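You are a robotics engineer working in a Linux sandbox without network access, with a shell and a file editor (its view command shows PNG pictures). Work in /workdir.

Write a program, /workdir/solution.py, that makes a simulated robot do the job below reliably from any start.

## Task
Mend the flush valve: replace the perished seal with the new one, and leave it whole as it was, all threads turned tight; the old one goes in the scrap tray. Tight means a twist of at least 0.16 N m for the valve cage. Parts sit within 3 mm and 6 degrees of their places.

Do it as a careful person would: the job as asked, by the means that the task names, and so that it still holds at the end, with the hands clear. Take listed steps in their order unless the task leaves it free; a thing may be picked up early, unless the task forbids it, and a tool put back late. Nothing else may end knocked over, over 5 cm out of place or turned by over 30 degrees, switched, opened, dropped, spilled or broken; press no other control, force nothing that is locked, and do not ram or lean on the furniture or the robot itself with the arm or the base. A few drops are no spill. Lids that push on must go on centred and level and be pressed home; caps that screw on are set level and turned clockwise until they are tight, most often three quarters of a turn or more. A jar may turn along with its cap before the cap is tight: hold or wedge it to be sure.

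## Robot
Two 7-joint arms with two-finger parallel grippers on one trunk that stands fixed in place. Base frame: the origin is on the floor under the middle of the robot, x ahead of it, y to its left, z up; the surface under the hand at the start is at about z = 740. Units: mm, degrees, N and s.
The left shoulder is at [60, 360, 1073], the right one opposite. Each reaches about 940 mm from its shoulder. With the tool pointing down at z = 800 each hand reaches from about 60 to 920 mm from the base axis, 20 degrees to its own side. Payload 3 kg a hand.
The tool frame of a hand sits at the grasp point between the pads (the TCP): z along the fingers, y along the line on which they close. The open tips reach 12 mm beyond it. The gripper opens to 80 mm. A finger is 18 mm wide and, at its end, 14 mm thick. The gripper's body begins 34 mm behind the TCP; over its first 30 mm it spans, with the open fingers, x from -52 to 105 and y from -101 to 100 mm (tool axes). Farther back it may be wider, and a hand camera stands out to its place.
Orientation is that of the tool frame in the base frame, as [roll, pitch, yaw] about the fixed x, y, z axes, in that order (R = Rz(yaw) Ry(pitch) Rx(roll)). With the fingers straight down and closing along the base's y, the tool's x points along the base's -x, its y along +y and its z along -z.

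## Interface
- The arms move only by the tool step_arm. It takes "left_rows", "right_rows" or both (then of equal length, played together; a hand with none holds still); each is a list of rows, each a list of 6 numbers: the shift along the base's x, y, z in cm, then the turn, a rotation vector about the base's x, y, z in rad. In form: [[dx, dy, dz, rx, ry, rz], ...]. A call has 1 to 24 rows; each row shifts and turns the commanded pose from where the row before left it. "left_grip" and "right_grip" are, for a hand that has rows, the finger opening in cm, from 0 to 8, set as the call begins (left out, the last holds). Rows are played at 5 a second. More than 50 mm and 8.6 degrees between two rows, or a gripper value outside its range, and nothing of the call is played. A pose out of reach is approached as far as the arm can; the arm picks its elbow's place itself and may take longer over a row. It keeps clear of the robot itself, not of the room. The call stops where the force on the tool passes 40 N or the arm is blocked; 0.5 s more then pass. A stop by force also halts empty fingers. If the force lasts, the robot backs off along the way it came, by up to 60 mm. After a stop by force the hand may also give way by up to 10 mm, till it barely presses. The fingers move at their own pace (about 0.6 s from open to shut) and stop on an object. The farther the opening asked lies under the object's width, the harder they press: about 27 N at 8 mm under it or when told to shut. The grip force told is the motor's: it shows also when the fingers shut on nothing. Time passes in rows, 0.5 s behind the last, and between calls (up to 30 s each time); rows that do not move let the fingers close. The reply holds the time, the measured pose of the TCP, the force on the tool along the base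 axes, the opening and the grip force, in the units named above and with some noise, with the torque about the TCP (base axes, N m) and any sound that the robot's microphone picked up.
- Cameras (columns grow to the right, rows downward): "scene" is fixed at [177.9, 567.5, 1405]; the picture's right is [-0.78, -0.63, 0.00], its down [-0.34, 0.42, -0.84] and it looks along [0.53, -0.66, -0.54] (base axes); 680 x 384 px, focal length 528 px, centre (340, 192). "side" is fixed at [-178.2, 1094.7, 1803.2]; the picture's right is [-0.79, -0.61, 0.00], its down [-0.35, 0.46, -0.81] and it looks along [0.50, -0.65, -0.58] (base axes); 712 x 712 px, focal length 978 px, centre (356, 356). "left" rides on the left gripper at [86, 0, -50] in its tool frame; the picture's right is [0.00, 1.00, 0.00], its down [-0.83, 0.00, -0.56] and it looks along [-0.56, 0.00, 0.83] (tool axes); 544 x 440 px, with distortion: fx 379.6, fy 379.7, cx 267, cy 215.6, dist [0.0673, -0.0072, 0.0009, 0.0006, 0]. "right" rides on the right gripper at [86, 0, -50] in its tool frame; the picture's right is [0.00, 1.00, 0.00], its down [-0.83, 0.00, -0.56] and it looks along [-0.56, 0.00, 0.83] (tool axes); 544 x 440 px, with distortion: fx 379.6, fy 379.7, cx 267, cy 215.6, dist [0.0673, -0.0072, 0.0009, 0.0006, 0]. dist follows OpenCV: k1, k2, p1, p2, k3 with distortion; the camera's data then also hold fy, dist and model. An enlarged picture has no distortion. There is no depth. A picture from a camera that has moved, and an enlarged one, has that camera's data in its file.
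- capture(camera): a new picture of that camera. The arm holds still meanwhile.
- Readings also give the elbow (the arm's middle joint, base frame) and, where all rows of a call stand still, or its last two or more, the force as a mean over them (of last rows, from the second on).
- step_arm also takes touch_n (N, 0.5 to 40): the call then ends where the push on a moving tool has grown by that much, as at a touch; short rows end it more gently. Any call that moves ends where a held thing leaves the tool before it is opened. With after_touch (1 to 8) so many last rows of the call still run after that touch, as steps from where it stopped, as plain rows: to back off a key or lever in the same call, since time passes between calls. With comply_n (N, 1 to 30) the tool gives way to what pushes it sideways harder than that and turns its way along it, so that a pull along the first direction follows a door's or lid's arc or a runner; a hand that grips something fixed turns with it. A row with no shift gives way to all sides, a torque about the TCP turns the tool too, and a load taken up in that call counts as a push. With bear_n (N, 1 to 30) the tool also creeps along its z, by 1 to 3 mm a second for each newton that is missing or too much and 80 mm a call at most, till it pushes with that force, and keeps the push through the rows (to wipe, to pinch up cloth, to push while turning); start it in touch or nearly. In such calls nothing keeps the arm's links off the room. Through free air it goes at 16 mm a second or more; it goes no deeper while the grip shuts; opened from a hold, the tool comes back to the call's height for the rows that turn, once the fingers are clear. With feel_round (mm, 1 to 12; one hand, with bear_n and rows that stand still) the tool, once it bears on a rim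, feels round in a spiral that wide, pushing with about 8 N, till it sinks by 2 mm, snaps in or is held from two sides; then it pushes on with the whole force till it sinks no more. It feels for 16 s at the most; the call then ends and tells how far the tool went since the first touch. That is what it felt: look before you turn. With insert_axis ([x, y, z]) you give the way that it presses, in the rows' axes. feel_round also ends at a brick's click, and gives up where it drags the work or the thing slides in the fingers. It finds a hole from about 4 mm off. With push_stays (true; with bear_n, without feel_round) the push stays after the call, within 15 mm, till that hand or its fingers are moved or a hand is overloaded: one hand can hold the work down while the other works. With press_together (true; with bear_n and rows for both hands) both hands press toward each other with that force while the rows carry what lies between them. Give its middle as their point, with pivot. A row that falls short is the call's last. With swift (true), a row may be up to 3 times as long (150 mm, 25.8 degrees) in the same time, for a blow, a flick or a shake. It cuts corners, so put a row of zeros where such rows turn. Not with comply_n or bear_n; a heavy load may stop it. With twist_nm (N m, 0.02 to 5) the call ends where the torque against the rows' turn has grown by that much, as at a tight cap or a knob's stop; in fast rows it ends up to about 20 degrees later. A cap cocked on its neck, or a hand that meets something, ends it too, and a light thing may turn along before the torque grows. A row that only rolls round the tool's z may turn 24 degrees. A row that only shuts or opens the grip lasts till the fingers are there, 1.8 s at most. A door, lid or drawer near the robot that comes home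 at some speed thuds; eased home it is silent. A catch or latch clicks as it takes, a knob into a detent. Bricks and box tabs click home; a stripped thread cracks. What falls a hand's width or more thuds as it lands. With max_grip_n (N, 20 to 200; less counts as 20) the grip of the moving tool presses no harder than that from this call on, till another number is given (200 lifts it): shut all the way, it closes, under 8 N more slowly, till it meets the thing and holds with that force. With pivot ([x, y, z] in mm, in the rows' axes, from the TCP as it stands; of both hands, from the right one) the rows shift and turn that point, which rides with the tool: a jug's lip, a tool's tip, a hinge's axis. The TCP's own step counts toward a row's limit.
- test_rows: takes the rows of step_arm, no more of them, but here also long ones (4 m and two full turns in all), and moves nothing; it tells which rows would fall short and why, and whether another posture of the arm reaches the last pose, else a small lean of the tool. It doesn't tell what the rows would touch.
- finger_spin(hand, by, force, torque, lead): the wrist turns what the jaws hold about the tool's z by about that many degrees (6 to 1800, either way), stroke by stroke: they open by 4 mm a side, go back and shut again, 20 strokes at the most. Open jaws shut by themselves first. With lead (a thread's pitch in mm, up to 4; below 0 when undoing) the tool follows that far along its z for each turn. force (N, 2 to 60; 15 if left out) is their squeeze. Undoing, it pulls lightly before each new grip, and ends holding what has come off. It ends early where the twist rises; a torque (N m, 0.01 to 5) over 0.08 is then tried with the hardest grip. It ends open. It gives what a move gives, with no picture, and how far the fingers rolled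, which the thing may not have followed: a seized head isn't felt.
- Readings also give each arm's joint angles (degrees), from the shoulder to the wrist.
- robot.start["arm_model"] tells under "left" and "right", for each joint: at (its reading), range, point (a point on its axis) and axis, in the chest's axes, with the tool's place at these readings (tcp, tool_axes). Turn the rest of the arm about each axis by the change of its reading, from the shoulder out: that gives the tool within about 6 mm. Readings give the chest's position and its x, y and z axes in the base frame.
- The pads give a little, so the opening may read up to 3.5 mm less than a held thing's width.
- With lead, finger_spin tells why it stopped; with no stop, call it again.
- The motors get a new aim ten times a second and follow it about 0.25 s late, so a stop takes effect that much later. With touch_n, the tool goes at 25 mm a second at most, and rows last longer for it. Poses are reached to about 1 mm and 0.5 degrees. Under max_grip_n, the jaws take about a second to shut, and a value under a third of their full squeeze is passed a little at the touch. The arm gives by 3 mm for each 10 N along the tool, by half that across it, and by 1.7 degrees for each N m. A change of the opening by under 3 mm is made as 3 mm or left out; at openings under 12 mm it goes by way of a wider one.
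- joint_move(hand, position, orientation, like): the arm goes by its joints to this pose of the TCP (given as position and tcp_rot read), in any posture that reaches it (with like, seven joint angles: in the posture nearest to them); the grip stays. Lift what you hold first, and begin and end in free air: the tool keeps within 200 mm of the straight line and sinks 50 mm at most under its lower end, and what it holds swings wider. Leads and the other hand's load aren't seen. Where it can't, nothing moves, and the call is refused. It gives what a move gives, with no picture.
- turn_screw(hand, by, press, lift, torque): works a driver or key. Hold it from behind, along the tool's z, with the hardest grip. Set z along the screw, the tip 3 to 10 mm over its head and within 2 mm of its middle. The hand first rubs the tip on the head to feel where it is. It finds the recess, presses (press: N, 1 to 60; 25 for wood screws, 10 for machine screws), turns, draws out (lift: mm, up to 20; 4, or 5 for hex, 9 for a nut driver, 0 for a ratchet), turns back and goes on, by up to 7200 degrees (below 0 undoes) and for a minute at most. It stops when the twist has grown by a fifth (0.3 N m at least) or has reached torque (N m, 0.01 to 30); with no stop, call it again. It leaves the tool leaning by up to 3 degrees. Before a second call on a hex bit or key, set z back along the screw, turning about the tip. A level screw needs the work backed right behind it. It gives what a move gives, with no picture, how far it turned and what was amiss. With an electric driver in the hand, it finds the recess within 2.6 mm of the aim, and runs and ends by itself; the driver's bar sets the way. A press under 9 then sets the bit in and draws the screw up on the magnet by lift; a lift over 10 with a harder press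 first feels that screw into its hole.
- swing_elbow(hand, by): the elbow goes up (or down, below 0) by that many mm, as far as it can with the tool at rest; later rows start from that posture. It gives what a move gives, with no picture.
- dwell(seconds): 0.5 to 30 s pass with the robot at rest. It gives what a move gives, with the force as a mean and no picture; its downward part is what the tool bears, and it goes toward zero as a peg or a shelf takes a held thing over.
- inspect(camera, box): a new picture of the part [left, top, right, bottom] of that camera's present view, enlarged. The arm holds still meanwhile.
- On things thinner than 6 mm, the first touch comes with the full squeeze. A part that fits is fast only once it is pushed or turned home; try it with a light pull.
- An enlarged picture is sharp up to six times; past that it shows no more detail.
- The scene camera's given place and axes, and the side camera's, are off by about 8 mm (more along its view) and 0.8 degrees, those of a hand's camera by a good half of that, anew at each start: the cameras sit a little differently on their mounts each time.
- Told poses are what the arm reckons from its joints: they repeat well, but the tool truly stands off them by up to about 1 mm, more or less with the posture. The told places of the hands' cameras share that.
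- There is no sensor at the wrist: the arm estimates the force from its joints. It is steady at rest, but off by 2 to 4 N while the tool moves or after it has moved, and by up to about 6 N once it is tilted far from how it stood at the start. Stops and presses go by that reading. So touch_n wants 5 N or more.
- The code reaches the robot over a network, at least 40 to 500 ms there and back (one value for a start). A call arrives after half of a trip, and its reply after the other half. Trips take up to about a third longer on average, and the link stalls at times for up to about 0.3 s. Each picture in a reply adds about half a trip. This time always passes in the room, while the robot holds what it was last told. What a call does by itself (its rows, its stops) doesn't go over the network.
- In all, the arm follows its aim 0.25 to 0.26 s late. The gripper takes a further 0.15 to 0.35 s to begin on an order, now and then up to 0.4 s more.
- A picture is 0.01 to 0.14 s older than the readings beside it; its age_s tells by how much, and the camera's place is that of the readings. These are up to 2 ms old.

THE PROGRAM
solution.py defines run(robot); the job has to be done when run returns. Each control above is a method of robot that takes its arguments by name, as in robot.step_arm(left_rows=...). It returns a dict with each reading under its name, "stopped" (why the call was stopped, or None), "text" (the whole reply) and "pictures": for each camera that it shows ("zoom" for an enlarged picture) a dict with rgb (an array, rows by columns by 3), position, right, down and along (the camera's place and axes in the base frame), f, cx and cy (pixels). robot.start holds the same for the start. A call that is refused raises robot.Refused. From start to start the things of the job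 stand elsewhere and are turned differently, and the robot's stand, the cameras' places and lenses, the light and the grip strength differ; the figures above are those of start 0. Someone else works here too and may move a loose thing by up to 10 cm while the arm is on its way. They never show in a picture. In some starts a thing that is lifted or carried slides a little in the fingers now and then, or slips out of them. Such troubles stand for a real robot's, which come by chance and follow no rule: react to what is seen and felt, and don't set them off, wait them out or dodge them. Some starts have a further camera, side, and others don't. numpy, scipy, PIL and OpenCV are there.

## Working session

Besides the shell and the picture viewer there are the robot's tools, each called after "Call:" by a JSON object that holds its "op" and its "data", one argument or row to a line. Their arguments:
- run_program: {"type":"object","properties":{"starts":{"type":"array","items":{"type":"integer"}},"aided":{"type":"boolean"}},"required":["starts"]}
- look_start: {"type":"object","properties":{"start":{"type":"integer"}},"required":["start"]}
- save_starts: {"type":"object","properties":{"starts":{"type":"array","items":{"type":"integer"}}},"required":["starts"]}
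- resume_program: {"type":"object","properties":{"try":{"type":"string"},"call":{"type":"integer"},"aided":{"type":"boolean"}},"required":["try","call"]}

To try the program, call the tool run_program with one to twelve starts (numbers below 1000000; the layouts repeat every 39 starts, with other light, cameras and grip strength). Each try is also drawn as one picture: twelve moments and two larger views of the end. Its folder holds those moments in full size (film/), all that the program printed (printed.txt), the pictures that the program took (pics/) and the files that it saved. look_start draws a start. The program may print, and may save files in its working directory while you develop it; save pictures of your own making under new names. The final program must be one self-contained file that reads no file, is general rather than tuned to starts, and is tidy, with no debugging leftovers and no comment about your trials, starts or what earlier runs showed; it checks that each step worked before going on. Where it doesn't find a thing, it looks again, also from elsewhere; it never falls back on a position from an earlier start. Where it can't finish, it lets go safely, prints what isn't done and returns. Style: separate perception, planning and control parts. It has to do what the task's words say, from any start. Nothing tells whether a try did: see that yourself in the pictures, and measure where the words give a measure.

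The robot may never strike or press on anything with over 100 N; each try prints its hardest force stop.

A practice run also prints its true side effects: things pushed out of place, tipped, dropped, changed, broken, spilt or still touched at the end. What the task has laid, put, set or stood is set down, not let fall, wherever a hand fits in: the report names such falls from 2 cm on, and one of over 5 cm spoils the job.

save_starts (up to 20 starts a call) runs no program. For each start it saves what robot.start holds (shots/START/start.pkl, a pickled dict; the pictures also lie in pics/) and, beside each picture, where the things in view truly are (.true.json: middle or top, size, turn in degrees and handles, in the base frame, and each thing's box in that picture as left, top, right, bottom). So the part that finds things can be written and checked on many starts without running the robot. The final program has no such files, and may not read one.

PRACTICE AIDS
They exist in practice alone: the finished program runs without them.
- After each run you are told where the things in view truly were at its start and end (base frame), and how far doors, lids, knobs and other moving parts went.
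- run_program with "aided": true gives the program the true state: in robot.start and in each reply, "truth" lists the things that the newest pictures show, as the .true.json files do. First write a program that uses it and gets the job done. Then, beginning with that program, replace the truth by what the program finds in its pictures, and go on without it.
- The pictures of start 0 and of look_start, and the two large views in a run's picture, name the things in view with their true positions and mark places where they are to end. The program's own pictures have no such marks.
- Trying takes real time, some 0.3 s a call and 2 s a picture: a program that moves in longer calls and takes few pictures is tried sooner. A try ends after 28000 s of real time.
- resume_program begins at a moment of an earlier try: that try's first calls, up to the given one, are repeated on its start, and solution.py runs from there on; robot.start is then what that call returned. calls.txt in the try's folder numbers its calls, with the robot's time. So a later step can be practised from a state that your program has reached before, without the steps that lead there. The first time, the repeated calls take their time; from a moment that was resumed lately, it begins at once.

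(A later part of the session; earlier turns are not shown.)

```bash
cd /workdir && cat src/e_job.py
```

```text
# -------------------------------------------------------------------- the job

# A held seal: its middle in the tool frame, the hand's tilt, and how it looked when it was gripped.
Hold = namedtuple("Hold", "offset tilt seen")

NUDGES = [np.array([x, y, 0.0]) for x, y in ((0, 0), (1.5, 0), (-1.5, 0), (0, 1.5), (0, -1.5))]
TILTS = [0, 10, -10, 18, -18, -28, -38]

SWAP, ASSEMBLE, SCRAP = "replace the seal", "put the valve together, tight", "lay the old seal in the scrap tray"


class Job:
    """The steps of the job, with what is known of the things on the table."""

    def __init__(self, robot):
        self.link = Link(robot)
        self.left, self.right = Arm(self.link, "left"), Arm(self.link, "right")
        self.start_pictures = robot.start["pictures"]
        self.to_do = [SWAP, SCRAP]
        self.stop_ring = self.terrain = self.wrench = None
        self.lying = {}  # where the seals on the table were last seen
        self.tight_ring = self.loose_ring = None  # the stop ring as seen on the tight cage and on the loose one
        self.tube_pose = None  # where the right hand took the tube
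        self.parked = None  # place and heading at which it holds the stack aside
        self.seat_tilt = 0  # the tilt at which the left hand gets at the seat

    @property
    def valve(self):
        return at(self.stop_ring.centre, TABLE)

    def do(self):
        self.survey()
        thread = self.unscrew_cage()
        self.lift_stack()
        try:
            self.remove_old_seal()
            self.fit_new_seal()
            self.to_do.remove(SWAP)
        except Trouble as trouble:
            print(f"The seals could not be swapped: {trouble}.")
            self.left.let_go()
        self.return_stack()
        self.tighten_cage(thread)
        self.to_do.remove(ASSEMBLE)
        self.scrap_old_seal()
        self.to_do.remove(SCRAP)

    # Getting about and looking

    def refresh(self, target=None):
        """Bring the terrain up to date; target is the kind of seal that is to be picked up."""
        others = [place for kind, place in self.lying.items() if kind is not target]
        self.terrain.update(others, self.lying.get(target), self.parked)

    def travel(self, arm, goal, opening=None, step=40.0):
        for pose in self.terrain.route(arm.pose, goal)[:-1]:
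            arm.go(pose, opening, step, within=8)
        arm.go(goal, opening, step)

    @staticmethod
    def look_at(arm, target, heading, height=OVERHEAD, tilt=0):
        """A picture from above everything; where the arm falls short, from as far as it gets."""
        here = arm.pose
        if here.position[2] < OVERHEAD - 60:
            arm.move(raised(here, OVERHEAD - here.position[2]))
        arm.move(arm.reach.gaze(target, heading, height, tilt))
        return arm.look()

    def rest_pose(self, arm):
        if arm is self.left:
            return Pose(at(self.valve + [-130, 300, 0], OVERHEAD + 30), attitude(-45))
        return Pose(at(self.valve + [-170, -350, 0], OVERHEAD + 50), attitude(0))

    def search(self, arm, kind, last_seen, turn=0):
        """Look for a seal on the table, first where it was and then all about; tells whether it was found."""
        sweeps = [(-130, 60, 0), (20, 230, 0), (110, 0, -45), (-130, -130, 0), (-120, 380, 0), (110, -30, 35)]
        targets = [(self.valve + [x, y, 0], turn) for x, y, turn in sweeps]
        if last_seen is not None:
            targets.insert(0, (at(last_seen, TABLE), turn))
        for target, turn in targets:
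            view = self.look_at(arm, target, arm.reach.bearing(target) + turn, OVERHEAD + 20, -10)
            self.terrain.add(view)
            place = spot_seal(view, kind, SEAL_ON_TABLE, target)
            if place is not None and (kind is OLD or is_real_seal(view, place)):
                self.lying[kind] = place
                return True
        return False

    # Finding the things

    def valve_guesses(self):
        yield from rank_stop_rings([View(picture) for picture in self.start_pictures.values()])
        for x, y in ((650, 150), (650, -50), (800, 100), (550, 400)):
            target = np.array([x, y, TABLE])
            view = self.look_at(self.left, target, self.left.reach.bearing(target), OVERHEAD + 100)
            yield from spot_stop_rings(view)

    def sight_valve(self, guess):
        """Look at a green thing from two places on high; returns those views if it is the stop ring."""
        arm = self.left
        overview = self.look_at(arm, at(guess + [-40, 70, 0], TABLE), -10, OVERHEAD + 80, -15)
        places = [place for place in spot_stop_rings(overview) if apart(place, guess) < 80]
        if not places:
            return None
        self.stop_ring = Landmark(STOP_RING, places[0])
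        closer = self.look_at(arm, places[0], arm.reach.bearing(places[0]) - 35)
        if not all(self.stop_ring.add(view, slack=22) for view in (overview, closer)):
            return None
        calibrate(arm.mount, [self.stop_ring])
        return [overview, closer]

    def measure_valve(self):
        """Turn the left hand close over the stop ring, to learn its place and the camera's mount."""
        arm = self.left
        bearing = arm.reach.bearing(self.valve)
        for tilt in range(0, 25, 4):
            above = Pose(self.stop_ring.centre - attitude(bearing, tilt).apply(50 * UP), attitude(bearing, tilt))
            if arm.reach.allows(raised(above, 60)):
                break
        poses = [Pose(above.position, attitude(bearing, tilt, spin)) for spin in (80, 20, -40)]
        arm.go(raised(poses[0], 70), opening=80, within=6)
        seen = 0
        for pose in poses:
            arm.go(pose, step=20)
            seen += self.stop_ring.add(arm.look(), slack=12)
        arm.go(raised(arm.pose, 70), within=6)
        if seen < 2:
            raise Trouble("the stop ring does not show from close by")
        calibrate(arm.mount, [self.stop_ring])

    def survey(self):
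        views = next(filter(None, map(self.sight_valve, self.valve_guesses())), None)
        if views is None:
            raise Trouble("the valve was not found")
        self.measure_valve()
        self.terrain = Terrain(self.valve)
        views.append(View(self.start_pictures["left"], self.left.mount))
        for view in views:
            self.terrain.add(view)
        places = (spot_seal(view, NEW, SEAL_ON_TABLE, self.valve) for view in views)
        if not self.search(self.left, NEW, next((p for p in places if p is not None), None)):
            raise Trouble("the new seal was not found")

    # The cage and the stack

    def watch_valve(self):
        """A picture of the valve from the left, clear of the right hand."""
        rotation = attitude(-70, 25)
        eye = at(self.valve, TABLE + 125) - 320 * rotation.apply(CAMERA_LOOKS)
        self.refresh()
        self.travel(self.left, Pose(eye - rotation.apply(CAMERA_AT), rotation), opening=80)
        return self.left.look()

    def unscrew_cage(self):
        """Turn the cage off its thread; returns the angle that took."""
        self.right.go(self.rest_pose(self.right), within=30)
        self.wrench = Wrench(self.left, self.valve)
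        self.wrench.stand_by()
        self.tight_ring = locate_stop_ring(self.left.look(), self.stop_ring.centre)
        if self.tight_ring is None:
            raise Trouble("the valve is not where it was measured")
        self.to_do.append(ASSEMBLE)
        thread = self.wrench.unscrew()
        self.wrench.withdraw()
        self.wrench.leave(self.rest_pose(self.left))
        return thread

    def stack_route(self):
        """Poses of the right hand from above the valve to above the place where the stack waits."""
        place, heading = self.parked
        high, low = SEAL_ON_SEAT + 20 + STACK_HANG, TABLE + 22 + STACK_HANG
        return [side_pose(self.tube_pose.position, 0, high), side_pose(self.valve - [112, 0, 0], -5, high),
                side_pose(self.valve - [125, 20, 0], -5, low), side_pose(place, heading, low)]

    def check_tube(self):
        if abs(self.right.width - TUBE_WIDTH) > 4:
            raise Trouble("the right hand does not hold the tube")

    def carry_stack(self, route):
        for pose in route:
            self.right.go(pose, step=18)
            self.check_tube()

    def lift_stack(self):
        arm = self.right
        self.loose_ring = locate_stop_ring(self.watch_valve(), self.stop_ring.centre + 6 * UP)
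        if self.loose_ring is None:
            raise Trouble("the loose cage does not stand upright")
        view = self.look_at(arm, self.valve + [-130, -190, 0], 15, OVERHEAD + 60, -10)
        park = plan_park(view, arm.reach, self.valve, self.lying[NEW])
        arm.change_posture(side_pose(self.valve, 0, OVERHEAD + 10, 150), "level")
        arm.go(side_pose(self.valve, 0, TUBE_GRIP, 90), opening=60, step=30)
        mark = Landmark(STOP_RING, self.loose_ring, loose=1.0)
        if sum(mark.add(seen, slack=22) for seen in (view, arm.look())):
            calibrate(arm.mount, [mark])
        self.terrain.add(view)
        arm.go(side_pose((self.valve + self.wrench.axis) / 2, 0, TUBE_GRIP), step=15, within=0.7)
        arm.grip(0)
        self.check_tube()
        self.tube_pose, self.parked = arm.pose, park
        route = self.stack_route()
        if not arm.feel_way(route[0], touch=12):
            raise Trouble("the stack does not lift off")
        if self.hanging_offset() is None:
            raise Trouble("the cage did not come up with the tube")
        self.carry_stack(route[1:])
        arm.feel_way(side_pose(*park, TABLE + STACK_HANG - 2), touch=10)

    def hanging_offset(self):
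        """How far the stack that hangs over the valve is off its axis, along the fingers, or None."""
        rise = self.right.pose.position[2] - STACK_HANG - CAGE_FOOT
        ring = locate_stop_ring(self.left.look(), self.loose_ring + rise * UP, loose=(12, 0.3, 12))
        return None if ring is None else (ring - self.loose_ring) * [1, 0, 0]

    def return_stack(self):
        arm = self.right
        self.watch_valve()
        route = self.stack_route()
        self.carry_stack(route[::-1])
        above = route[0]
        for nudge in NUDGES:
            offset = self.hanging_offset()
            if offset is None:
                raise Trouble("the stack does not hang straight")
            above = Pose(at(arm.pose.position - offset, above.position[2]), above.rotation)
            above.position[1] = self.tube_pose.position[1]
            arm.go(Pose(above.position + 1.5 * nudge, above.rotation), step=10, within=0.7)
            arm.feel_way(raised(arm.pose, self.tube_pose.position[2] - above.position[2] - 1), touch=8)
            ring = locate_stop_ring(self.left.look(), self.loose_ring)
            if ring is not None and ring[2] < self.loose_ring[2] + 2.5:
                break
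            self.carry_stack([raised(arm.pose, above.position[2] - arm.pose.position[2])])
        else:
            raise Trouble("the stack does not go back on the valve")
        arm.grip(60)
        self.parked = None
        arm.go(side_pose(self.valve, 0, arm.pose.position[2], 90), step=20)
        arm.go(side_pose(self.valve, 0, OVERHEAD + 10, 150), opening=80)
        arm.change_posture(self.rest_pose(arm), "down")

    def tighten_cage(self, thread):
        self.left.go(raised(self.left.pose, 50), within=10)
        self.wrench.stand_by()
        for _ in range(3):
            self.wrench.tighten(thread)
            self.wrench.withdraw()
            ring = locate_stop_ring(self.left.look(), self.tight_ring)
            if ring is not None and abs(ring[2] - self.tight_ring[2]) < 1.5:
                break
            thread = 0
        else:
            raise Trouble("the cage is not back at its height")
        self.wrench.leave(self.rest_pose(self.left))

    # The seals

    def seat_grip(self, tilts):
        self.refresh()
        return plan_grip(self.terrain, self.left.reach, at(self.valve, SEAL_ON_SEAT), tilts, heading=-55)

    def put_down(self, arm, pose):
        """Carry a held seal to a grip pose and leave it there; returns a picture from above."""
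        self.travel(arm, raised(pose, 35), step=25)
        arm.go(pose, step=10)
        arm.grip(64)
        arm.go(raised(pose, 80), step=25)
        return arm.look()

    def lay_aside(self, kind, tilt):
        """Lay the seal in the left hand on a free part of the table; tells whether it is seen there."""
        self.refresh()
        place, grip = plan_rest(self.terrain, self.left.reach, self.right.reach, tilt, self.lying.values())
        place = spot_seal(self.put_down(self.left, grip.pose), kind, SEAL_ON_TABLE, place, 100)
        if place is not None:
            self.lying[kind] = place
        return place is not None

    def remove_old_seal(self):
        arm = self.left
        for _ in range(3):
            grip = self.seat_grip([0, 6, 12, 18])
            if grip is None:
                raise Trouble("the left hand cannot get at the seat")
            self.seat_tilt = grip.tilt
            self.travel(arm, raised(grip.pose, 35), opening=OPEN_FOR_SEAL)
            arm.go(raised(grip.pose, -3), step=12, within=1.5)
            arm.grip(51)
            on_seat = arm.width > 53.5  # the spigot keeps a seal round
            arm.go(raised(grip.pose, 25), step=6)
            if self.lay_aside(OLD, grip.tilt) or not on_seat:
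                return
        raise Trouble("the old seal does not come off")

    def stand_astride(self, arm, kind, tilts, heading=None):
        """Bring the open fingers astride a seal on the table, following it if it is moved.

        Returns the grip and the seal's middle, or None where this hand cannot get at it.
        """
        last_seen, turns = self.lying.get(kind), [0, -50, 50]
        for _ in range(10):
            if kind not in self.lying and not self.search(arm, kind, last_seen, turns[0]):
                break
            last_seen = self.lying[kind]
            self.refresh(target=kind)
            grip = plan_grip(self.terrain, arm.reach, last_seen, tilts, heading)
            if grip is None and len(turns) == 1:
                return None
            del self.lying[kind]
            if grip is None:
                del turns[0]
                continue
            self.travel(arm, raised(grip.pose, 80), opening=OPEN_FOR_SEAL)
            above = arm.look()
            place = spot_seal(above, kind, SEAL_ON_TABLE, last_seen, 130)
            if place is None:
                continue
            if apart(place, last_seen) > 7:
                self.lying[kind] = place
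                continue
            mark = Landmark(SEAL, place)
            if kind is NEW and mark.add(above, slack=6):
                calibrate(arm.mount, [self.stop_ring, mark])
            arm.go(Pose(at(mark.centre, grip.pose.position[2]), grip.pose.rotation), step=16, within=8)
            if kind is OLD:
                return grip, place
            if mark.outlines and mark.add(arm.look(), slack=3):
                calibrate(arm.mount, [self.stop_ring, mark])
                return grip, mark.centre
            arm.go(raised(grip.pose, 80))
        raise Trouble(f"the {kind.name} was not found")

    @staticmethod
    def pinch(arm, width):
        """Close on a soft seal till the opening really is about that width."""
        arm.grip(width)
        if arm.width > width + 1:
            arm.grip(2 * width - arm.width - 1.5)

    def see_held_seal(self, offset):
        """The fit of the new seal near an offset in the left hand, in the tool frame, or None."""
        arm = self.left
        view, pose = arm.look(), arm.pose
        centre = pose.position + pose.rotation.apply(offset)
        fit = fit_ring(Outline(view, SEAL, centre, 12, hole=True), centre, loose=(0.5, 0.5, 2), lean=3,
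                       squeeze=(arm.closing_line, arm.width + 0.3))
        if fit is None or fit.error > 1.2:
            return None
        return Fit(*pose.rotation.inv().apply([fit.centre - pose.position, fit.normal]), fit.error)

    def held_offset(self, hold):
        """Where the held seal's middle is now, or None if it has gone, turned or slid far."""
        now = self.see_held_seal(hold.offset)
        if now is None or now.normal @ hold.seen.normal < np.cos(np.radians(5)):
            return None
        slide = (now.centre - hold.seen.centre) * [1, 0, 1]
        return hold.offset + slide if np.linalg.norm(slide) < 4 else None

    def fetch_new_seal(self, width):
        """Pick the new seal up so that it can go on the seat; returns the hold, or None to try again."""
        arm = self.left
        stance = self.stand_astride(arm, NEW, [self.seat_tilt] + TILTS, heading=-45)
        if stance is None:
            raise Trouble("the left hand cannot get at the new seal")
        grip, centre = stance
        pose = arm.pose
        offset = pose.rotation.inv().apply(centre - pose.position) * [1, 0, 1]
        self.pinch(arm, width)
        hold = Hold(offset, grip.tilt, self.see_held_seal(offset))
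        arm.go(raised(arm.pose, 35), step=8, within=6)
        if hold.seen is None or self.held_offset(hold) is None:
            self.put_down(arm, raised(pose, 2))
            self.lying[NEW] = centre
            return None
        if abs(grip.tilt) > 20 or self.seat_grip([grip.tilt]) is None:
            self.lay_aside(NEW, grip.tilt)
            return None
        return hold

    def lower_on_seat(self, hold):
        """Bring the held seal down over the spigot; tells whether it went on."""
        arm = self.left
        seat = at(self.valve, SEAL_ON_SEAT)
        rotation = self.seat_grip([hold.tilt]).pose.rotation
        self.travel(arm, Pose(seat + 24 * UP - rotation.apply(hold.offset), rotation), step=25)
        for nudge in NUDGES:
            offset = self.held_offset(hold)
            if offset is None:
                return False
            down = Pose(seat + nudge - rotation.apply(offset), rotation)
            arm.go(raised(down, 11), step=6, within=0.5)
            squeezed = arm.width
            for _ in range(3):
                arm.move(down, step=2, touch_n=6)
                if arm.pose.position[2] - down.position[2] < 7.5:
                    break
            if arm.width > max(squeezed + 1, 54):  # the spigot has pressed the seal round again
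                return True
            arm.go(raised(down, 24), step=6)
        return False

    def is_seated(self, view):
        seat = at(self.valve, SEAL_ON_SEAT)
        fit = fit_ring(Outline(view, SEAL, seat, 14), seat)
        return fit is not None and fit.error < 0.7 and apart(fit.centre, seat) < 2

    def fit_new_seal(self):
        arm = self.left
        width = 52.0
        for _ in range(7):
            hold = self.fetch_new_seal(width)
            if hold is None:
                width = max(width - 0.5, 50.5)
            elif self.lower_on_seat(hold):
                arm.grip(64)
                arm.go(raised(arm.pose, 70), step=20)
                if self.is_seated(arm.look()):
                    return
            else:
                self.lay_aside(NEW, hold.tilt)
        raise Trouble("the new seal does not go on its seat")

    def pick_old_seal(self, arm):
        """Lift the old seal off the table; returns the hand's tilt, or None where it cannot get at it."""
        stance = self.stand_astride(arm, OLD, TILTS)
        if stance is None:
            return None
        self.pinch(arm, 51)
        arm.go(raised(arm.pose, 35), step=8, within=6)
        return stance[0].tilt

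    def find_tray(self):
        for x, y, turn in ((-30, -260, 0), (-60, -330, -25), (-60, -160, 20), (60, -300, 30), (-150, -450, 0)):
            target = self.valve + [x, y, 0]
            view = self.look_at(self.right, target, self.right.reach.bearing(target) + turn, OVERHEAD + 30, -10)
            self.terrain.add(view)
            tray = spot_tray(view, target)
            if tray is not None:
                return tray
        raise Trouble("the scrap tray was not found")

    def scrap_old_seal(self):
        arm = self.right
        for _ in range(5):
            tray, along = self.find_tray()
            tilt = self.pick_old_seal(arm)
            if tilt is None:
                self.pass_old_seal()
                continue
            self.refresh()
            heading = (along - arm.reach.bearing(tray)) % 180 - 90 + arm.reach.bearing(tray)
            view = self.put_down(arm, grip_pose(at(tray, SEAL_IN_TRAY + 1), heading, tilt))
            place = spot_seal(view, OLD, SEAL_IN_TRAY, tray, 100)
            if place is not None and apart(place, tray) < 30:
                return
        raise Trouble("the old seal is not in the scrap tray")

    def pass_old_seal(self):
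        """Have the left hand bring the old seal within reach of the right one."""
        self.travel(self.right, self.rest_pose(self.right))
        tilt = self.pick_old_seal(self.left)
        if tilt is None:
            raise Trouble("neither hand can get at the old seal")
        self.lay_aside(OLD, tilt)
        self.travel(self.left, self.rest_pose(self.left))


def run(robot):
    job = Job(robot)
    try:
        job.do()
    except Trouble as trouble:
        print(f"Stopped: {trouble}.")
    for arm in (job.left, job.right):
        with suppress(Trouble):
            arm.let_go()
    print("Not done: " + "; ".join(job.to_do) + "." if job.to_do else "The valve is mended.")
```

```bash
cd /workdir && cat src/b_perception.py src/c_planning.py
```

```text
# ----------------------------------------------------------------- perception

class View:
    """A picture with its camera; mount is the correction of the camera's told pose."""

    def __init__(self, picture, mount=None):
        self.mount = np.zeros(6) if mount is None else mount
        self.told_position = np.array(picture["position"], float)
        self.told_axes = np.column_stack([picture[k] for k in ("right", "down", "along")])
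        self.focal = float(picture["f"])
        self.lens = np.array([[self.focal, 0, picture["cx"]],
                              [0, picture.get("fy", self.focal), picture["cy"]], [0, 0, 1]], float)
        self.distortion = np.array(picture.get("dist", np.zeros(5)), float)
        self.rgb = cv2.GaussianBlur(np.asarray(picture["rgb"], np.float32), (0, 0), 0.8)
        self.log = np.log(self.rgb + 8)

    def pose(self, mount=None):
        mount = self.mount if mount is None else mount
        return (self.told_position + self.told_axes @ mount[:3],
                self.told_axes @ Rotation.from_rotvec(mount[3:]).as_matrix())

    def rays(self, pixels):
        """Directions through pixels, in the camera's own frame."""
        if len(pixels) == 0:
            return np.zeros((0, 3))
        pixels = np.asarray(pixels, float).reshape(-1, 1, 2)
        flat = cv2.undistortPoints(pixels, self.lens, self.distortion)[:, 0]
        return np.column_stack([flat, np.ones(len(flat))])

    def places(self, pixels, z):
        """Where the rays through pixels meet the height z."""
        eye, axes = self.pose()
        way = self.rays(pixels) @ axes.T
        return eye + way * ((z - eye[2]) / np.minimum(way[:, 2], -1e-3))[:, None]

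    def project(self, points):
        eye, axes = self.pose()
        local = (points - eye) @ axes
        depth = np.maximum(local[..., 2], 0.7 * np.hypot(local[..., 0], local[..., 1]) + 1e-6)
        x, y = local[..., 0] / depth, local[..., 1] / depth
        k1, k2, p1, p2, k3 = self.distortion
        r2 = x * x + y * y
        gain = 1 + r2 * (k1 + r2 * (k2 + r2 * k3))
        bent = np.stack([x * gain + 2 * p1 * x * y + p2 * (r2 + 2 * x * x),
                         y * gain + p1 * (r2 + 2 * y * y) + 2 * p2 * x * y], -1)
        return bent * np.diag(self.lens)[:2] + self.lens[:2, 2]

    def sample(self, image, points, outside=0.0):
        """The values of an image of this view at a two-dimensional array of points."""
        pixels = self.project(points).astype(np.float32)
        return cv2.remap(image.astype(np.float32), pixels, None, cv2.INTER_LINEAR,
                         borderMode=cv2.BORDER_CONSTANT, borderValue=outside)

    def pixels_per_mm(self, point):
        return self.focal / np.linalg.norm(self.told_position - point)

    def purity(self, channel):
        """How far one colour channel stands above both others, as a log ratio."""
        return self.log[..., channel] - np.delete(self.log, channel, axis=2).max(axis=2)

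    def bare_table(self):
        """Mask of the pixels that have the greenish colour of the table top."""
        red, green, blue = cv2.split(cv2.GaussianBlur(self.log, (0, 0), 1.5))
        tint = green - red
        greenish = (tint > np.percentile(tint, 75) - 0.085) & (blue - green < 0.12)
        mask = greenish & (green > np.median(green[greenish]) - 0.7) & (self.rgb.min(axis=2) < 240)
        _, labels, stats, _ = cv2.connectedComponentsWithStats(mask.astype(np.uint8))
        return mask & (stats[:, cv2.CC_STAT_AREA] > 3000)[labels]


def grid(centre, half, cell, z):
    """A square of points at height z; the first index runs along x."""
    steps = np.arange(-half, half + cell / 2, cell)
    x, y = np.meshgrid(centre[0] + steps, centre[1] + steps, indexing="ij")
    return np.stack([x, y, np.full_like(x, z)], -1)


def disc(radius):
    return cv2.getStructuringElement(cv2.MORPH_ELLIPSE, (2 * radius + 1, 2 * radius + 1))


def is_free(view, spot, radius):
    """Whether the view shows bare table all round a spot."""
    points = grid(spot, radius, 3.0, TABLE)
    inside = np.linalg.norm(points - at(spot, TABLE), axis=-1) <= radius
    return view.sample(view.bare_table(), points)[inside].mean() > 0.97


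def spot_stop_rings(view):
    """Places of the green things that are as wide as the stop ring, the likeliest first."""
    mask = (view.purity(STOP_RING.channel) > 0.24).astype(np.uint8)
    count, labels = cv2.connectedComponents(cv2.dilate(mask, disc(3)))
    found = []
    for label in range(1, count):
        pixels = np.argwhere((labels == label) & (mask > 0))[:, ::-1]
        if len(pixels) < 12:
            continue
        places = view.places(pixels, STOP_RING_HEIGHT)
        middle = places.mean(axis=0)
        across = np.cross(UP, middle - view.pose()[0])
        width = np.ptp(places @ across) / (np.linalg.norm(across) + 1e-9)
        if 31 < width < 52:
            found.append((abs(width - 2 * STOP_RING.outer), middle))
    return [middle for _, middle in sorted(found, key=lambda f: f[0])]


def rank_stop_rings(views):
    """Places of the stop ring as guessed from several views; the best agreed and nearest first."""
    guesses = [guess for view in views for guess in spot_stop_rings(view)]
    ranked = []
    for guess in sorted(guesses, key=lambda g: (-sum(apart(g, o) < 55 for o in guesses), g[0])):
        if all(apart(guess, other) > 55 for other in ranked):
            ranked.append(np.median([o for o in guesses if apart(guess, o) < 55], axis=0))
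    return ranked


def spot_seal(view, kind, z, near, within=400.0):
    """Place of the red new seal or the brown old one, lying flat at height z, or None.

    Either is a ring that is warmer in colour than its hole and its surroundings.
    """
    cell = 2.0
    points = grid(near, within + 44, cell, z + SEAL.height / 2)
    warmth = view.log[..., 0] - (view.log[..., 1] + view.log[..., 2]) / 2
    usual = float(np.median(warmth))
    if kind is OLD:
        warmth[cv2.dilate((view.purity(SEAL.channel) > 0.55).astype(np.uint8), disc(4)) > 0] = usual
    top_view = view.sample(warmth, points, outside=usual)
    x, y, _ = np.moveaxis(grid((0, 0), 42, cell, 0), -1, 0)
    radius, angle = np.hypot(x, y), np.arctan2(y, x)

    def mean_over(region):
        return cv2.filter2D(top_view, -1, (region / region.sum()).astype(np.float32))

    wall = (radius > 20.5) & (radius < 26.5)
    sector = np.floor(angle * 4 / np.pi).astype(int) % 8
    sectors = np.sort([mean_over(wall & (sector == k)) for k in range(8)], axis=0)
    ground = np.maximum(mean_over(radius < 12), mean_over((radius > 35) & (radius < 41)))
    score = sectors[1:5].mean(axis=0) - ground
    score[np.linalg.norm(points[..., :2] - near[:2], axis=-1) > within] = 0
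    best = np.unravel_index(np.argmax(score), score.shape)
    if score[best] < kind.warmth:
        return None
    peak = (score > 0.9 * score[best]) & (np.linalg.norm(points - points[best], axis=-1) < 8)
    return at(points[peak].mean(axis=0), z)


def spot_tray(view, near):
    """Middle of the dark scrap tray and the heading of its long sides, or None."""
    points = grid(near, 400, 2.0, TABLE + 12)
    table = view.bare_table()
    dark = view.log[..., 1] < np.median(view.log[..., 1][table]) - 0.35
    mask = (view.sample(dark & ~table, points) > 0.5).astype(np.uint8)
    mask = cv2.morphologyEx(cv2.morphologyEx(mask, cv2.MORPH_CLOSE, disc(2)), cv2.MORPH_OPEN, disc(2))
    for contour in cv2.findContours(mask, cv2.RETR_EXTERNAL, cv2.CHAIN_APPROX_SIMPLE)[0]:
        corners = points[contour[:, 0, 1], contour[:, 0, 0], :2].astype(np.float32)
        middle, (length, breadth), heading = cv2.minAreaRect(corners)
        if length < breadth:
            length, breadth, heading = breadth, length, heading + 90
        excess = np.subtract((length, breadth), TRAY_SIZE)
        if np.all((excess > -10) & (excess < 30)) and cv2.contourArea(corners) > 0.8 * length * breadth:
            return at(middle, TABLE), heading
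    return None


class Outline:
    """The edges of a green or red ring in one view, traced near where it is expected."""

    def __init__(self, view, ring, centre, slack, hole=False):
        self.view, self.ring = view, ring
        rim = [centre + heading_vector(a) * (ring.outer + slack) + UP * z * (ring.height + slack) / 2
               for a in range(0, 360, 15) for z in (-1, 1)]
        region = np.zeros(view.log.shape[:2], np.uint8)
        cv2.fillConvexPoly(region, cv2.convexHull(view.project(np.array(rim)).astype(np.int32)), 1)
        mask = region * (view.purity(ring.channel) > (0.55 if ring is SEAL else 0.3))
        mask = cv2.morphologyEx(mask, cv2.MORPH_OPEN, disc(1))
        contours, family = cv2.findContours(mask, cv2.RETR_CCOMP, cv2.CHAIN_APPROX_NONE)
        self.outer = self.inner = np.zeros((0, 3))
        if not contours:
            return
        points = np.vstack(contours)[:, 0]
        hull = cv2.convexHull(points)
        on_hull = [cv2.pointPolygonTest(hull, (float(u), float(v)), True) < 1.2 for u, v in points]
        self.outer = self._trace(points[on_hull])
        holes = [c for c, links in zip(contours, family[0])
                 if links[3] >= 0 and cv2.contourArea(c) > 0.05 * cv2.contourArea(hull)]
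        if hole and holes:
            self.inner = self._trace(max(holes, key=cv2.contourArea)[:, 0])

    def _trace(self, pixels):
        """Rays through the points near these pixels where the ring's colour has half faded."""
        rows, columns = self.view.log.shape[:2]
        pixels = pixels[np.all((pixels > 5) & (pixels < [columns - 6, rows - 6]), axis=1)]
        colour = 1.5 * self.view.rgb[..., self.ring.channel] - 0.5 * self.view.rgb.sum(axis=2)
        slopes = np.gradient(cv2.GaussianBlur(colour, (0, 0), 1.5))
        outward = -np.column_stack([s[pixels[:, 1], pixels[:, 0]] for s in slopes[::-1]])
        outward /= np.linalg.norm(outward, axis=1, keepdims=True) + 1e-9
        steps = np.arange(-3.375, 5.5, 0.25)
        line = pixels[:, None] + outward[:, None] * steps[:, None]
        profile = ndimage.map_coordinates(colour, [line[..., 1], line[..., 0]], order=1, mode="nearest")
        inside, outside = profile[:, :4].mean(axis=1)[:, None], profile[:, -4:].mean(axis=1)[:, None]
        share = np.clip((profile - outside) / np.maximum(inside - outside, 1), 0, 1)
        return self.view.rays(pixels + outward * (-3.5 + 0.25 * share.sum(axis=1))[:, None])

    def is_whole(self, centre):
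        """Whether enough of the ring shows to measure it."""
        return len(self.outer) > 1.8 * self.ring.outer * self.view.pixels_per_mm(centre)

    def misfit(self, centre, frame=np.eye(3), mount=None, growth=0.0):
        """Distances of the edges from those of a ring at centre; frame maps into the ring's axes."""
        eye, axes = self.view.pose(mount)
        eye = frame @ (eye - centre)

        def cuts(rays, half):
            way = rays @ (frame @ axes).T
            return [eye[:2] + way[:, :2] * ((z - eye[2]) / way[:, 2])[:, None] for z in (half, -half)]

        top, bottom = cuts(self.outer, self.ring.height / 2)
        chord = bottom - top
        share = np.clip(-(top * chord).sum(axis=1) / ((chord * chord).sum(axis=1) + 1e-9), 0, 1)
        errors = np.linalg.norm(top + chord * share[:, None], axis=1) - self.ring.outer - growth
        if len(self.inner):
            ends = cuts(self.inner, self.ring.height / 2 - self.ring.chamfer)
            errors = np.r_[errors, np.linalg.norm(ends, axis=2).max(axis=0) - self.ring.inner + growth]
        return errors


Fit = namedtuple("Fit", "centre normal error")


def robust_fit(misfits, start, spread):
    """Unknowns, each near zero within its spread, for which several outlines fit best.

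    misfits gives the errors of each outline in pixels; stray edges count for less and less.
    """
    def residuals(x, tolerance):
        damped = [np.sign(e) * tolerance * np.sqrt(np.log1p((e / tolerance) ** 2) * 30 / len(e)) for e in misfits(x)]
        return np.concatenate([0.5 * x / spread] + damped)

    for tolerance in (6.0, 2.0, 0.8):
        start = least_squares(residuals, start, x_scale=spread, args=(tolerance,), max_nfev=25).x
    return start


def fit_ring(outline, centre, loose=(10, 10, 0.01), lean=0.01, squeeze=None):
    """Pose of a traced ring, or None where too little of it shows.

    loose and lean are how far its place and its slant may differ from the expected ones;
    squeeze is the direction in which the fingers flatten it, and their opening.
    """
    if not outline.is_whole(centre):
        return None
    way, width = squeeze or (UP, 2 * outline.ring.outer)
    spread = np.r_[loose, np.radians([lean, lean]), 0.01 if squeeze else 1e-4]

    def errors(x):
        stretch = np.eye(3) + np.outer(way, way) * (2 * outline.ring.outer / width - 1 + x[5])
        return outline.misfit(centre + x[:3], Rotation.from_rotvec([x[3], x[4], 0]).as_matrix().T @ stretch)

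    x = robust_fit(lambda x: [errors(x) * outline.view.pixels_per_mm(centre)], np.zeros(6), spread)
    return Fit(centre + x[:3], Rotation.from_rotvec([x[3], x[4], 0]).apply(UP),
               float(np.percentile(np.abs(errors(x)), 70)))


class Landmark:
    """A ring that stood still while one camera saw it from several places."""

    def __init__(self, ring, centre, loose=10.0):
        self.ring, self.outlines = ring, []
        self.centre, self.expected = np.array(centre), np.array(centre)
        self.spread = np.array([loose, loose, 0.5, 0.1])

    def add(self, view, slack):
        """Trace the ring in one more view; tells whether it was there."""
        outline = Outline(view, self.ring, self.centre, slack + 4, hole=self.ring is SEAL)
        fit = fit_ring(outline, self.centre, loose=(10, 10, 3))
        if fit is None or fit.error > 1.5 or apart(fit.centre, self.centre) > slack:
            return False
        self.outlines.append(outline)
        return True


def calibrate(mount, landmarks):
    """Adjust a camera's mount, and the landmarks' centres, till all its views agree."""
    spread = np.concatenate([[3.5] * 3, np.radians([0.3] * 3)] + [m.spread for m in landmarks])

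    def misfits(x):
        return [outline.misfit(mark.expected + own[:3], mount=x[:6], growth=own[3])
                * outline.view.pixels_per_mm(mark.expected)
                for mark, own in zip(landmarks, x[6:].reshape(-1, 4)) for outline in mark.outlines]

    start = np.concatenate([mount] + [np.r_[m.centre - m.expected, 0] for m in landmarks])
    x = robust_fit(misfits, start, spread)
    mount[:] = x[:6]
    for mark, own in zip(landmarks, x[6:].reshape(-1, 4)):
        mark.centre = mark.expected + own[:3]


def locate_stop_ring(view, expected, loose=(0.4, 0.4, 20)):
    """Middle of the stop ring if it stands upright near the expected place, else None."""
    fit = fit_ring(Outline(view, STOP_RING, expected, 16), expected, loose)
    if fit is None or fit.error > 1.5 or np.any(np.abs(fit.centre - expected) > np.add(loose, 3)):
        return None
    return fit.centre


def is_real_seal(view, place):
    """Whether a red ring has the seal's size and lies on the table; a printed one does not."""
    fit = fit_ring(Outline(view, SEAL, place, 10, hole=True), place, loose=(10, 10, 1))
    return fit is not None and fit.error < 2.0 and apart(fit.centre, place) < 8


# ------------------------------------------------------------------- planning

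Pose = namedtuple("Pose", "position rotation")
Grip = namedtuple("Grip", "pose tilt")

OPEN_FOR_SEAL = 69.0


def attitude(heading, tilt=0.0, spin=0.0):
    """The tool pointing down, tilted toward a heading and then spun about its own axis."""
    return Rotation.from_euler("ZYZ", [heading, 180 - tilt, spin], degrees=True)


def side_pose(axis, heading, z, back=0.0):
    """The tool level, camera on top, pointing at an upright axis from some way back."""
    return Pose(at(axis, z) - back * heading_vector(heading), attitude(heading, 90, 180))


def grip_pose(centre, heading, tilt):
    """The fingers astride a flat seal, their tips just above what it lies on."""
    rise = 12 * np.cos(np.radians(tilt)) + 6 * abs(np.sin(np.radians(tilt))) - 3
    return Pose(centre + rise * UP, attitude(heading, tilt))


def raised(pose, by):
    return Pose(pose.position + by * UP, pose.rotation)


def between(a, b, share):
    turn = (b.rotation * a.rotation.inv()).as_rotvec()
    return Pose(a.position + share * (b.position - a.position), Rotation.from_rotvec(share * turn) * a.rotation)


def hand_underside():
    """Points on the underside of the open hand with its camera, in the tool frame."""
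    gap = OPEN_FOR_SEAL / 2
    faces = [((-20, 20), (-101, 101), -34), ((-32, 32), (-101, 101), -62), ((-53, -20), (-21, 21), -54),
             ((90, 106), (-23, 23), -35), ((64, 116), (-23, 23), -55), ((20, 70), (-12, 12), -72),
             ((-55, 55), (-55, 55), -105)]
    for side in (1, -1):
        for thickness, z in ((14, 12), (20, -12), (27, -30)):
            faces.append(((-9, 9), (side * gap, side * (gap + thickness)), z))
    return np.array([(x, y, z) for xs, ys, z in faces
                     for x in np.linspace(*xs, int(abs(xs[1] - xs[0])) // 8 + 2)
                     for y in np.linspace(*ys, int(abs(ys[1] - ys[0])) // 8 + 2)])


HAND_UNDERSIDE = hand_underside()


class Reach:
    """What one arm can reach, judged by the distance from its shoulder to its wrist."""

    FLANGE, WRIST_OFFSET, LONGEST = 207.0, 88.0, 702.0

    def __init__(self, shoulder):
        self.shoulder = shoulder
        self.turns = np.arange(-180, 101, 5) * np.sign(shoulder[1])  # of the wrist, from the bearing

    def bearing(self, place):
        return float(np.degrees(np.arctan2(place[1] - self.shoulder[1], place[0] - self.shoulder[0])))

    def stretch(self, pose):
        axis = pose.rotation.apply(UP)
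        flange = pose.position - self.FLANGE * axis - self.shoulder
        along = flange @ axis
        return np.hypot(along, np.linalg.norm(flange - along * axis) - self.WRIST_OFFSET)

    def allows(self, pose):
        return self.stretch(pose) < self.LONGEST

    def gaze(self, target, heading, height, tilt=0):
        """A pose at this height whose camera looks at the target, tilted more where reach needs it."""
        for more in range(tilt, 36, 5):
            rotation = attitude(heading, more)
            eye, looks = rotation.apply(CAMERA_AT), rotation.apply(CAMERA_LOOKS)
            pose = Pose(target - eye - looks * (target[2] - eye[2] - height) / looks[2], rotation)
            if self.allows(pose):
                break
        return pose


class Terrain:
    """Heights of what stands on the table round the valve.

    The valve is known by its shape. Whatever else hides the table is taken to rise
    steeply from its outline.
    """

    CELL, HALF, STEEPNESS, TALLEST = 2.0, 520.0, 1.8, 270.0
    MARGINS = (16, 12, 8, 5, 3)

    def __init__(self, valve):
        self.valve = valve
        self.points = grid(valve, self.HALF, self.CELL, TABLE)
        self.bare = self.box(valve, *PLATE[:2], border=8)
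        self.levels = {}

    def circle(self, centre, radius):
        return np.linalg.norm(self.points[..., :2] - centre[:2], axis=-1) <= radius

    def box(self, origin, xs, ys, heading=0.0, border=0.0):
        offset = self.points - origin
        x, y = offset @ heading_vector(heading), offset @ heading_vector(heading + 90)
        return (x > xs[0] - border) & (x < xs[1] + border) & (y > ys[0] - border) & (y < ys[1] + border)

    def add(self, view):
        """Note where a hand's camera sees bare table, past its own fingers and past the stack."""
        mask = view.bare_table()
        mask[int(0.7 * len(mask)):] = False
        eye = view.pose()[0]
        sight = (eye - self.points)[..., :2] * 195 / (eye[2] - TABLE)
        offset = (self.valve - self.points)[..., :2]
        share = np.clip((offset * sight).sum(axis=-1) / ((sight * sight).sum(axis=-1) + 1e-9), 0, 1)
        past_stack = np.linalg.norm(offset - sight * share[..., None], axis=-1) > 36
        self.bare |= (view.sample(mask, self.points) > 0.5) & past_stack

    def is_bare(self, spot, radius):
        return self.bare[self.circle(spot, radius)].mean() > 0.98

    def update(self, seals=(), target=None, stack=None):
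        """Work the heights out anew.

        seals lie in the way; target is a seal to be picked up; stack is None while the
        stack stands on the valve, else the place and heading at which the right hand holds it.
        """
        hidden = ~self.bare
        if target is not None:
            hidden &= ~self.circle(target, 38)
        hidden = cv2.morphologyEx(hidden.astype(np.uint8), cv2.MORPH_OPEN, disc(2))
        rise = np.minimum(cv2.distanceTransform(hidden, cv2.DIST_L2, 5) * self.CELL * self.STEEPNESS, self.TALLEST)
        heights = np.where(hidden > 0, TABLE + rise, 0).astype(np.float32)
        solids = [(self.box(self.valve, *PLATE[:2]), PLATE[2])]
        solids += [(self.circle(self.valve + [x, y, 0], radius), top) for x, y, radius, top in POSTS]
        solids += [(self.circle(seal, 30), TABLE + SEAL.height) for seal in seals]
        if stack is None:
            solids += [(self.circle(self.valve, 39), TABLE + 90), (self.circle(self.valve, 29), TABLE + 195)]
        else:
            place, heading = stack
            solids += [(self.circle(place, 45), TABLE + 178),
                       (self.box(place, (-110, -30), (-103, 103), heading), TABLE + 178),
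                       (self.box(place, (-330, -30), (-60, 60), heading), TABLE + 260)]
        for region, top in solids:
            heights[region] = np.maximum(heights[region], top)
        self.levels = {m: cv2.dilate(heights, disc(round(m / self.CELL))) + m for m in self.MARGINS}

    def clearance(self, poses):
        """How wide a margin the hand keeps in all these poses."""
        points = np.vstack([p.position + p.rotation.apply(HAND_UNDERSIDE) for p in poses])
        cells = np.round((points[:, :2] - self.points[0, 0, :2]) / self.CELL).astype(int)
        rows, columns = np.clip(cells, 0, len(self.points) - 1).T
        over_table = points[np.tile(HAND_UNDERSIDE[:, 2] < 0, len(poses)), 2].min() - TABLE  # finger tips aside
        return next((m for m in self.MARGINS
                     if over_table > m / 2 and np.all(points[:, 2] > self.levels[m][rows, columns])), 0)

    def route(self, start, goal):
        """The lowest way up, across and down that keeps well clear."""
        for z in TABLE + np.array([0, 55, 95, 130, 175, 225, 300]):
            a, b = (raised(p, max(z - p.position[2], 0)) for p in (start, goal))
            if self.clearance([between(a, b, s) for s in np.linspace(0, 1, 30)]) >= 12:
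                break
        return [pose for pose, end in ((a, start), (b, goal)) if z > end.position[2] + 1] + [goal]


def plan_grip(terrain, reach, centre, tilts, heading=None):
    """The best way to stand astride a seal, or None; the first of the tilts is preferred."""
    bearing = reach.bearing(centre)
    liked = bearing if heading is None else heading
    choices = sorted((0.03 * abs(bearing + turn - liked) + (tilt != tilts[0]) * (3 + 0.25 * abs(tilt)), turn, tilt)
                     for tilt in tilts for turn in reach.turns)
    best, least = None, np.inf
    for cost, turn, tilt in choices:
        if cost >= least:
            break
        poses = [raised(grip_pose(centre, bearing + turn, tilt), by) for by in (0, 40, 80)]
        margin = all(map(reach.allows, poses)) and terrain.clearance(poses)
        if margin and cost + 45 / margin - 2.8 < least:
            best, least = Grip(poses[0], tilt), cost + 45 / margin - 2.8
    return best


def plan_rest(terrain, left, right, tilt, others):
    """A free place on the table for a seal, within reach of both hands if may be, and the grip there."""
    offsets = [(x, y) for x in (-145, -180, -215) for y in range(-60, 181, 30)]
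    offsets += [(x, y) for x in (-80, -30) for y in (150, 200, 250)]

    def drawback(place):
        handy = right.allows(grip_pose(place, right.bearing(place), 10))
        return apart(place, terrain.valve) + 500 * (not handy)

    for place in sorted((at(terrain.valve + [x, y, 0], SEAL_ON_TABLE) for x, y in offsets), key=drawback):
        if terrain.is_bare(place, 50) and all(apart(place, other) > 100 for other in others):
            grip = plan_grip(terrain, left, place, [tilt], heading=-50)
            if grip and terrain.clearance([grip.pose]) >= 12:
                return place, grip
    raise Trouble("there is no free place to lay a seal down")


def plan_park(view, reach, valve, seal):
    """A free place and a heading for the right hand to hold the stack at, away from the new seal."""
    heading = -15.0
    places = [valve + [x, y, 0] for x, y in
              ((-150, -270), (-145, -230), (-140, -190), (-190, -250), (-190, -190), (-110, -170), (-150, -340))]
    places = [p for p in places if reach.stretch(side_pose(p, heading, TUBE_GRIP)) > 265 and is_free(view, p, 48)]
    if not places:
        raise Trouble("there is no free place to hold the stack")
    return max(places, key=lambda p: min(apart(p, seal), 220)), heading
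```

```bash
cd /workdir && cat src/z_debug.py build.sh ml.sh show.py; ls runs; ls runs/018_start60 runs/018_start60/pics | head -80; wc -l runs/018_start60/log.txt
```

```text
# ---- development only
_run = run
def run(robot):
    import functools, traceback, time, json
    np.set_printoptions(precision=2, suppress=True, linewidth=250)
    log = open('log.txt', 'w', buffering=1); state = {'n': 0, 't': 0}
    def short(x):
        if isinstance(x, Pose): return f"P{x.position}"
        if isinstance(x, Grip):
            y = x.pose.rotation.apply([0, 1, 0]); return f"G{x.pose.position}h{np.degrees(np.arctan2(-y[0], y[1])):.0f}t{x.tilt}"
        if isinstance(x, Fit): return f"F{x.centre}lean{np.degrees(np.arccos(min(1,x.normal[2]))):.1f}e{x.error:.2f}"
        if isinstance(x, (list, tuple)): return '(' + ','.join(short(e) for e in x) + ')'
        if isinstance(x, float): return f"{x:.2f}"
        if isinstance(x, (View, Outline, Landmark, Terrain, Reach, Arm)): return ''
        return str(x)
    def wrap(owner, name, enter=False):
        f = owner[name] if isinstance(owner, dict) else getattr(owner, name)
        @functools.wraps(f)
        def g(*a, **k):
            if enter: print(f"== {name} (call {state['n']}, t={state['t']})", file=log)
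            r = f(*a, **k)
            if name == 'calibrate': r2 = f"{a[0][:3]}{np.degrees(a[0][3:])}" + ''.join(f" {m.centre}x{len(m.outlines)}" for m in a[1])
            else: r2 = short(r)
            if not enter or r is not None: print(f"   -> {name}: {r2}", file=log)
            return r
        if isinstance(owner, dict): owner[name] = g
        else: setattr(owner, name, g)
    for n in ('fit_ring', 'calibrate', 'spot_seal', 'spot_tray', 'plan_grip', 'plan_rest', 'plan_park', 'rank_stop_rings', 'locate_stop_ring'): wrap(globals(), n)
    for n in DEBUG_STEPS:
        if hasattr(Job, n): wrap(Job, n, True)
    for n in ('hanging_offset', 'held_offset', 'is_seated'):
        if hasattr(Job, n): wrap(Job, n)
    for n in ('comes_up', 'twist_held'): wrap(Wrench, n)
    call = Link.call
    def logged(self, name, **a):
        r = call(self, name, **a); state['n'] += 1; R = self.readings; state['t'] = R['time']
        h = a.get('hand') or a.get('camera') or ('left' if 'left_rows' in a else 'right')
        if h not in ('left', 'right'): h = 'left'
        if name == 'dwell': return r
        M = Rotation.from_euler('xyz', R[h + '_tcp_rot'], degrees=True).as_matrix()
        extra = [l for l in r['text'].split('\n') if not l.startswith(('left', 'right', 'chest', 'time', 'stops so far', 'picture', 'truth'))]
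        t = r.get('truth') or []
        if isinstance(t, dict): t = t.get('things', [])
        tr = {x['name']: f"{x['name'].split()[0][:3]}{x['name'].split()[-1][:4]}{x['centre']}y{x.get('yaw')}t{x.get('tilt')}".replace('.0', '').replace(' ', '') for x in t if 'centre' in x}
        ch = [v for k, v in tr.items() if state.get(k) != v]; state.update(tr)
        g = a.get(h + '_grip')
        print(f"[{state['n']}] {R['time']} {name[:4]} {h[0]} n{len(a.get(h+'_rows',[]))}{'' if g is None else ' g%.1f'%(g*10)} p={R[h+'_position']} h={np.degrees(np.arctan2(-M[0,1],M[1,1])):.1f} tl={np.degrees(np.arccos(np.clip(-M[2,2],-1,1))):.1f} F={R[h+'_force']} Mz={R[h+'_moment'][2]} w={R[h+'_width']}/{R[h+'_grasp_force']}".replace(', ', ',')
              + (' q=' + str([round(x) for x in R[h + '_joint angles']]).replace(' ', '') if name != 'capture' else '') + ' ' + ' | '.join(extra)[:110 if name != 'capture' else 0] + ' ' + ' '.join(ch), file=log)
        return r
    Link.call = logged
    try: (globals().get('dev_run') or _run)(robot)
    except Exception: traceback.print_exc(file=log); print(traceback.format_exc()[-600:])
DEBUG_STEPS = ('survey', 'measure_valve', 'search', 'unscrew_cage', 'lift_stack', 'remove_old_seal', 'lay_aside', 'stand_astride', 'fetch_new_seal', 'lower_on_seat', 'return_stack', 'tighten_cage', 'scrap_old_seal', 'pass_old_seal', 'find_tray')
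#!/bin/bash
# build.sh [dev [extra.py]]
cd /workdir; cat src/a_head.py src/b_perception.py src/c_planning.py src/d_control.py src/e_job.py > /tmp/m.py
cp /tmp/m.py solution.py
if [ "$1" = dev ]; then cat src/z_debug.py $2 >> solution.py; fi
python3 -m py_compile solution.py && wc -l solution.py
#!/bin/bash
# ml.sh file pattern n [nth]: excerpt of a log
awk -v p="$2" -v n=$3 -v k=${4:-1} '$0~p{c++} c>=k&&n-->0' $1 | sed 's/F=\[0,0,0\] Mz=0 //; s/ q=\[[^]]*\]//; s/ Mz=[-0-9.]*//; s/step //; s/  */ /g' | cut -c1-${W:-170}
import cv2,numpy as np,glob,sys
# show.py run idx... : montage of the run's pictures (indices into sorted list after start pics); hand pictures turned upright with r
run=sorted(glob.glob(f'runs/{sys.argv[1]}*'))[-1]
fs=[f for f in sorted(glob.glob(run+'/pics/*.png')) if '/000_' not in f]
args=sys.argv[2:]
rot='r' in args; args=[a for a in args if a!='r']
cols=3; W=600
for a in args:
    if a.startswith('c'): cols=int(a[1:])
    if a.startswith('w'): W=int(a[1:])
idx=[int(a) for a in args if a.lstrip('-').isdigit()] or range(len(fs))
ims=[]
for i in idx:
    im=cv2.imread(fs[i]); 
    if rot: im=im[::-1,::-1]
    im=cv2.resize(im,(W,int(W*440/544)),interpolation=cv2.INTER_CUBIC)
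    cv2.putText(im,fs[i].split('/')[-1][:-4],(5,20),0,0.6,(0,0,255),2); ims.append(im)
cols=min(cols,len(ims))
while len(ims)%cols: ims.append(ims[0]*0)
cv2.imwrite('/tmp/a.png',np.vstack([np.hstack(ims[i:i+cols]) for i in range(0,len(ims),cols)]))
print(len(fs),[fs[i].split('/')[-1] for i in idx])
003_start0
004_start0
005_start0
006_start0
007_start0
008_start0
009_start0
010_start0
011_start0
012_start0
013_start0
014_start0
015_start11
015_start12
015_start15
015_start18
015_start23
015_start25
015_start27
015_start7
016_start11
016_start15
016_start27
016_start7
017_start0
017_start12
017_start13
017_start18
017_start21
017_start23
017_start24
017_start26
017_start29
017_start33
017_start6
017_start7
018_start39
018_start46
018_start51
018_start52
018_start57
018_start60
018_start62
018_start68
runs/018_start60:
calls.txt
film
film.png
log.txt
pics
printed.txt
solution.py

runs/018_start60/pics:
000_left.json
000_left.png
000_right.json
000_right.png
000_scene.json
000_scene.png
000_side.json
000_side.png
003_left.json
003_left.png
007_left.json
007_left.png
011_left.json
011_left.png
015_left.json
015_left.png
019_left.json
019_left.png
024_left.json
024_left.png
030_left.json
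030_left.png
090_left.json
090_left.png
093_right.json
093_right.png
098_right.json
098_right.png
106_left.json
106_left.png
126_left.json
126_left.png
130_left.json
130_left.png
134_left.json
134_left.png
137_left.json
137_left.png
141_left.json
141_left.png
144_left.json
144_left.png
150_left.json
150_left.png
155_left.json
155_left.png
163_left.json
163_left.png
170_left.json
170_left.png
174_left.json
174_left.png
177_left.json
177_left.png
180_left.json
180_left.png
183_left.json
183_left.png
195_left.json
195_left.png
202_left.json
202_left.png
206_left.json
206_left.png
209_left.json
209_left.png
214_left.json
214_left.png
217_left.json
217_left.png
291 runs/018_start60/log.txt
```

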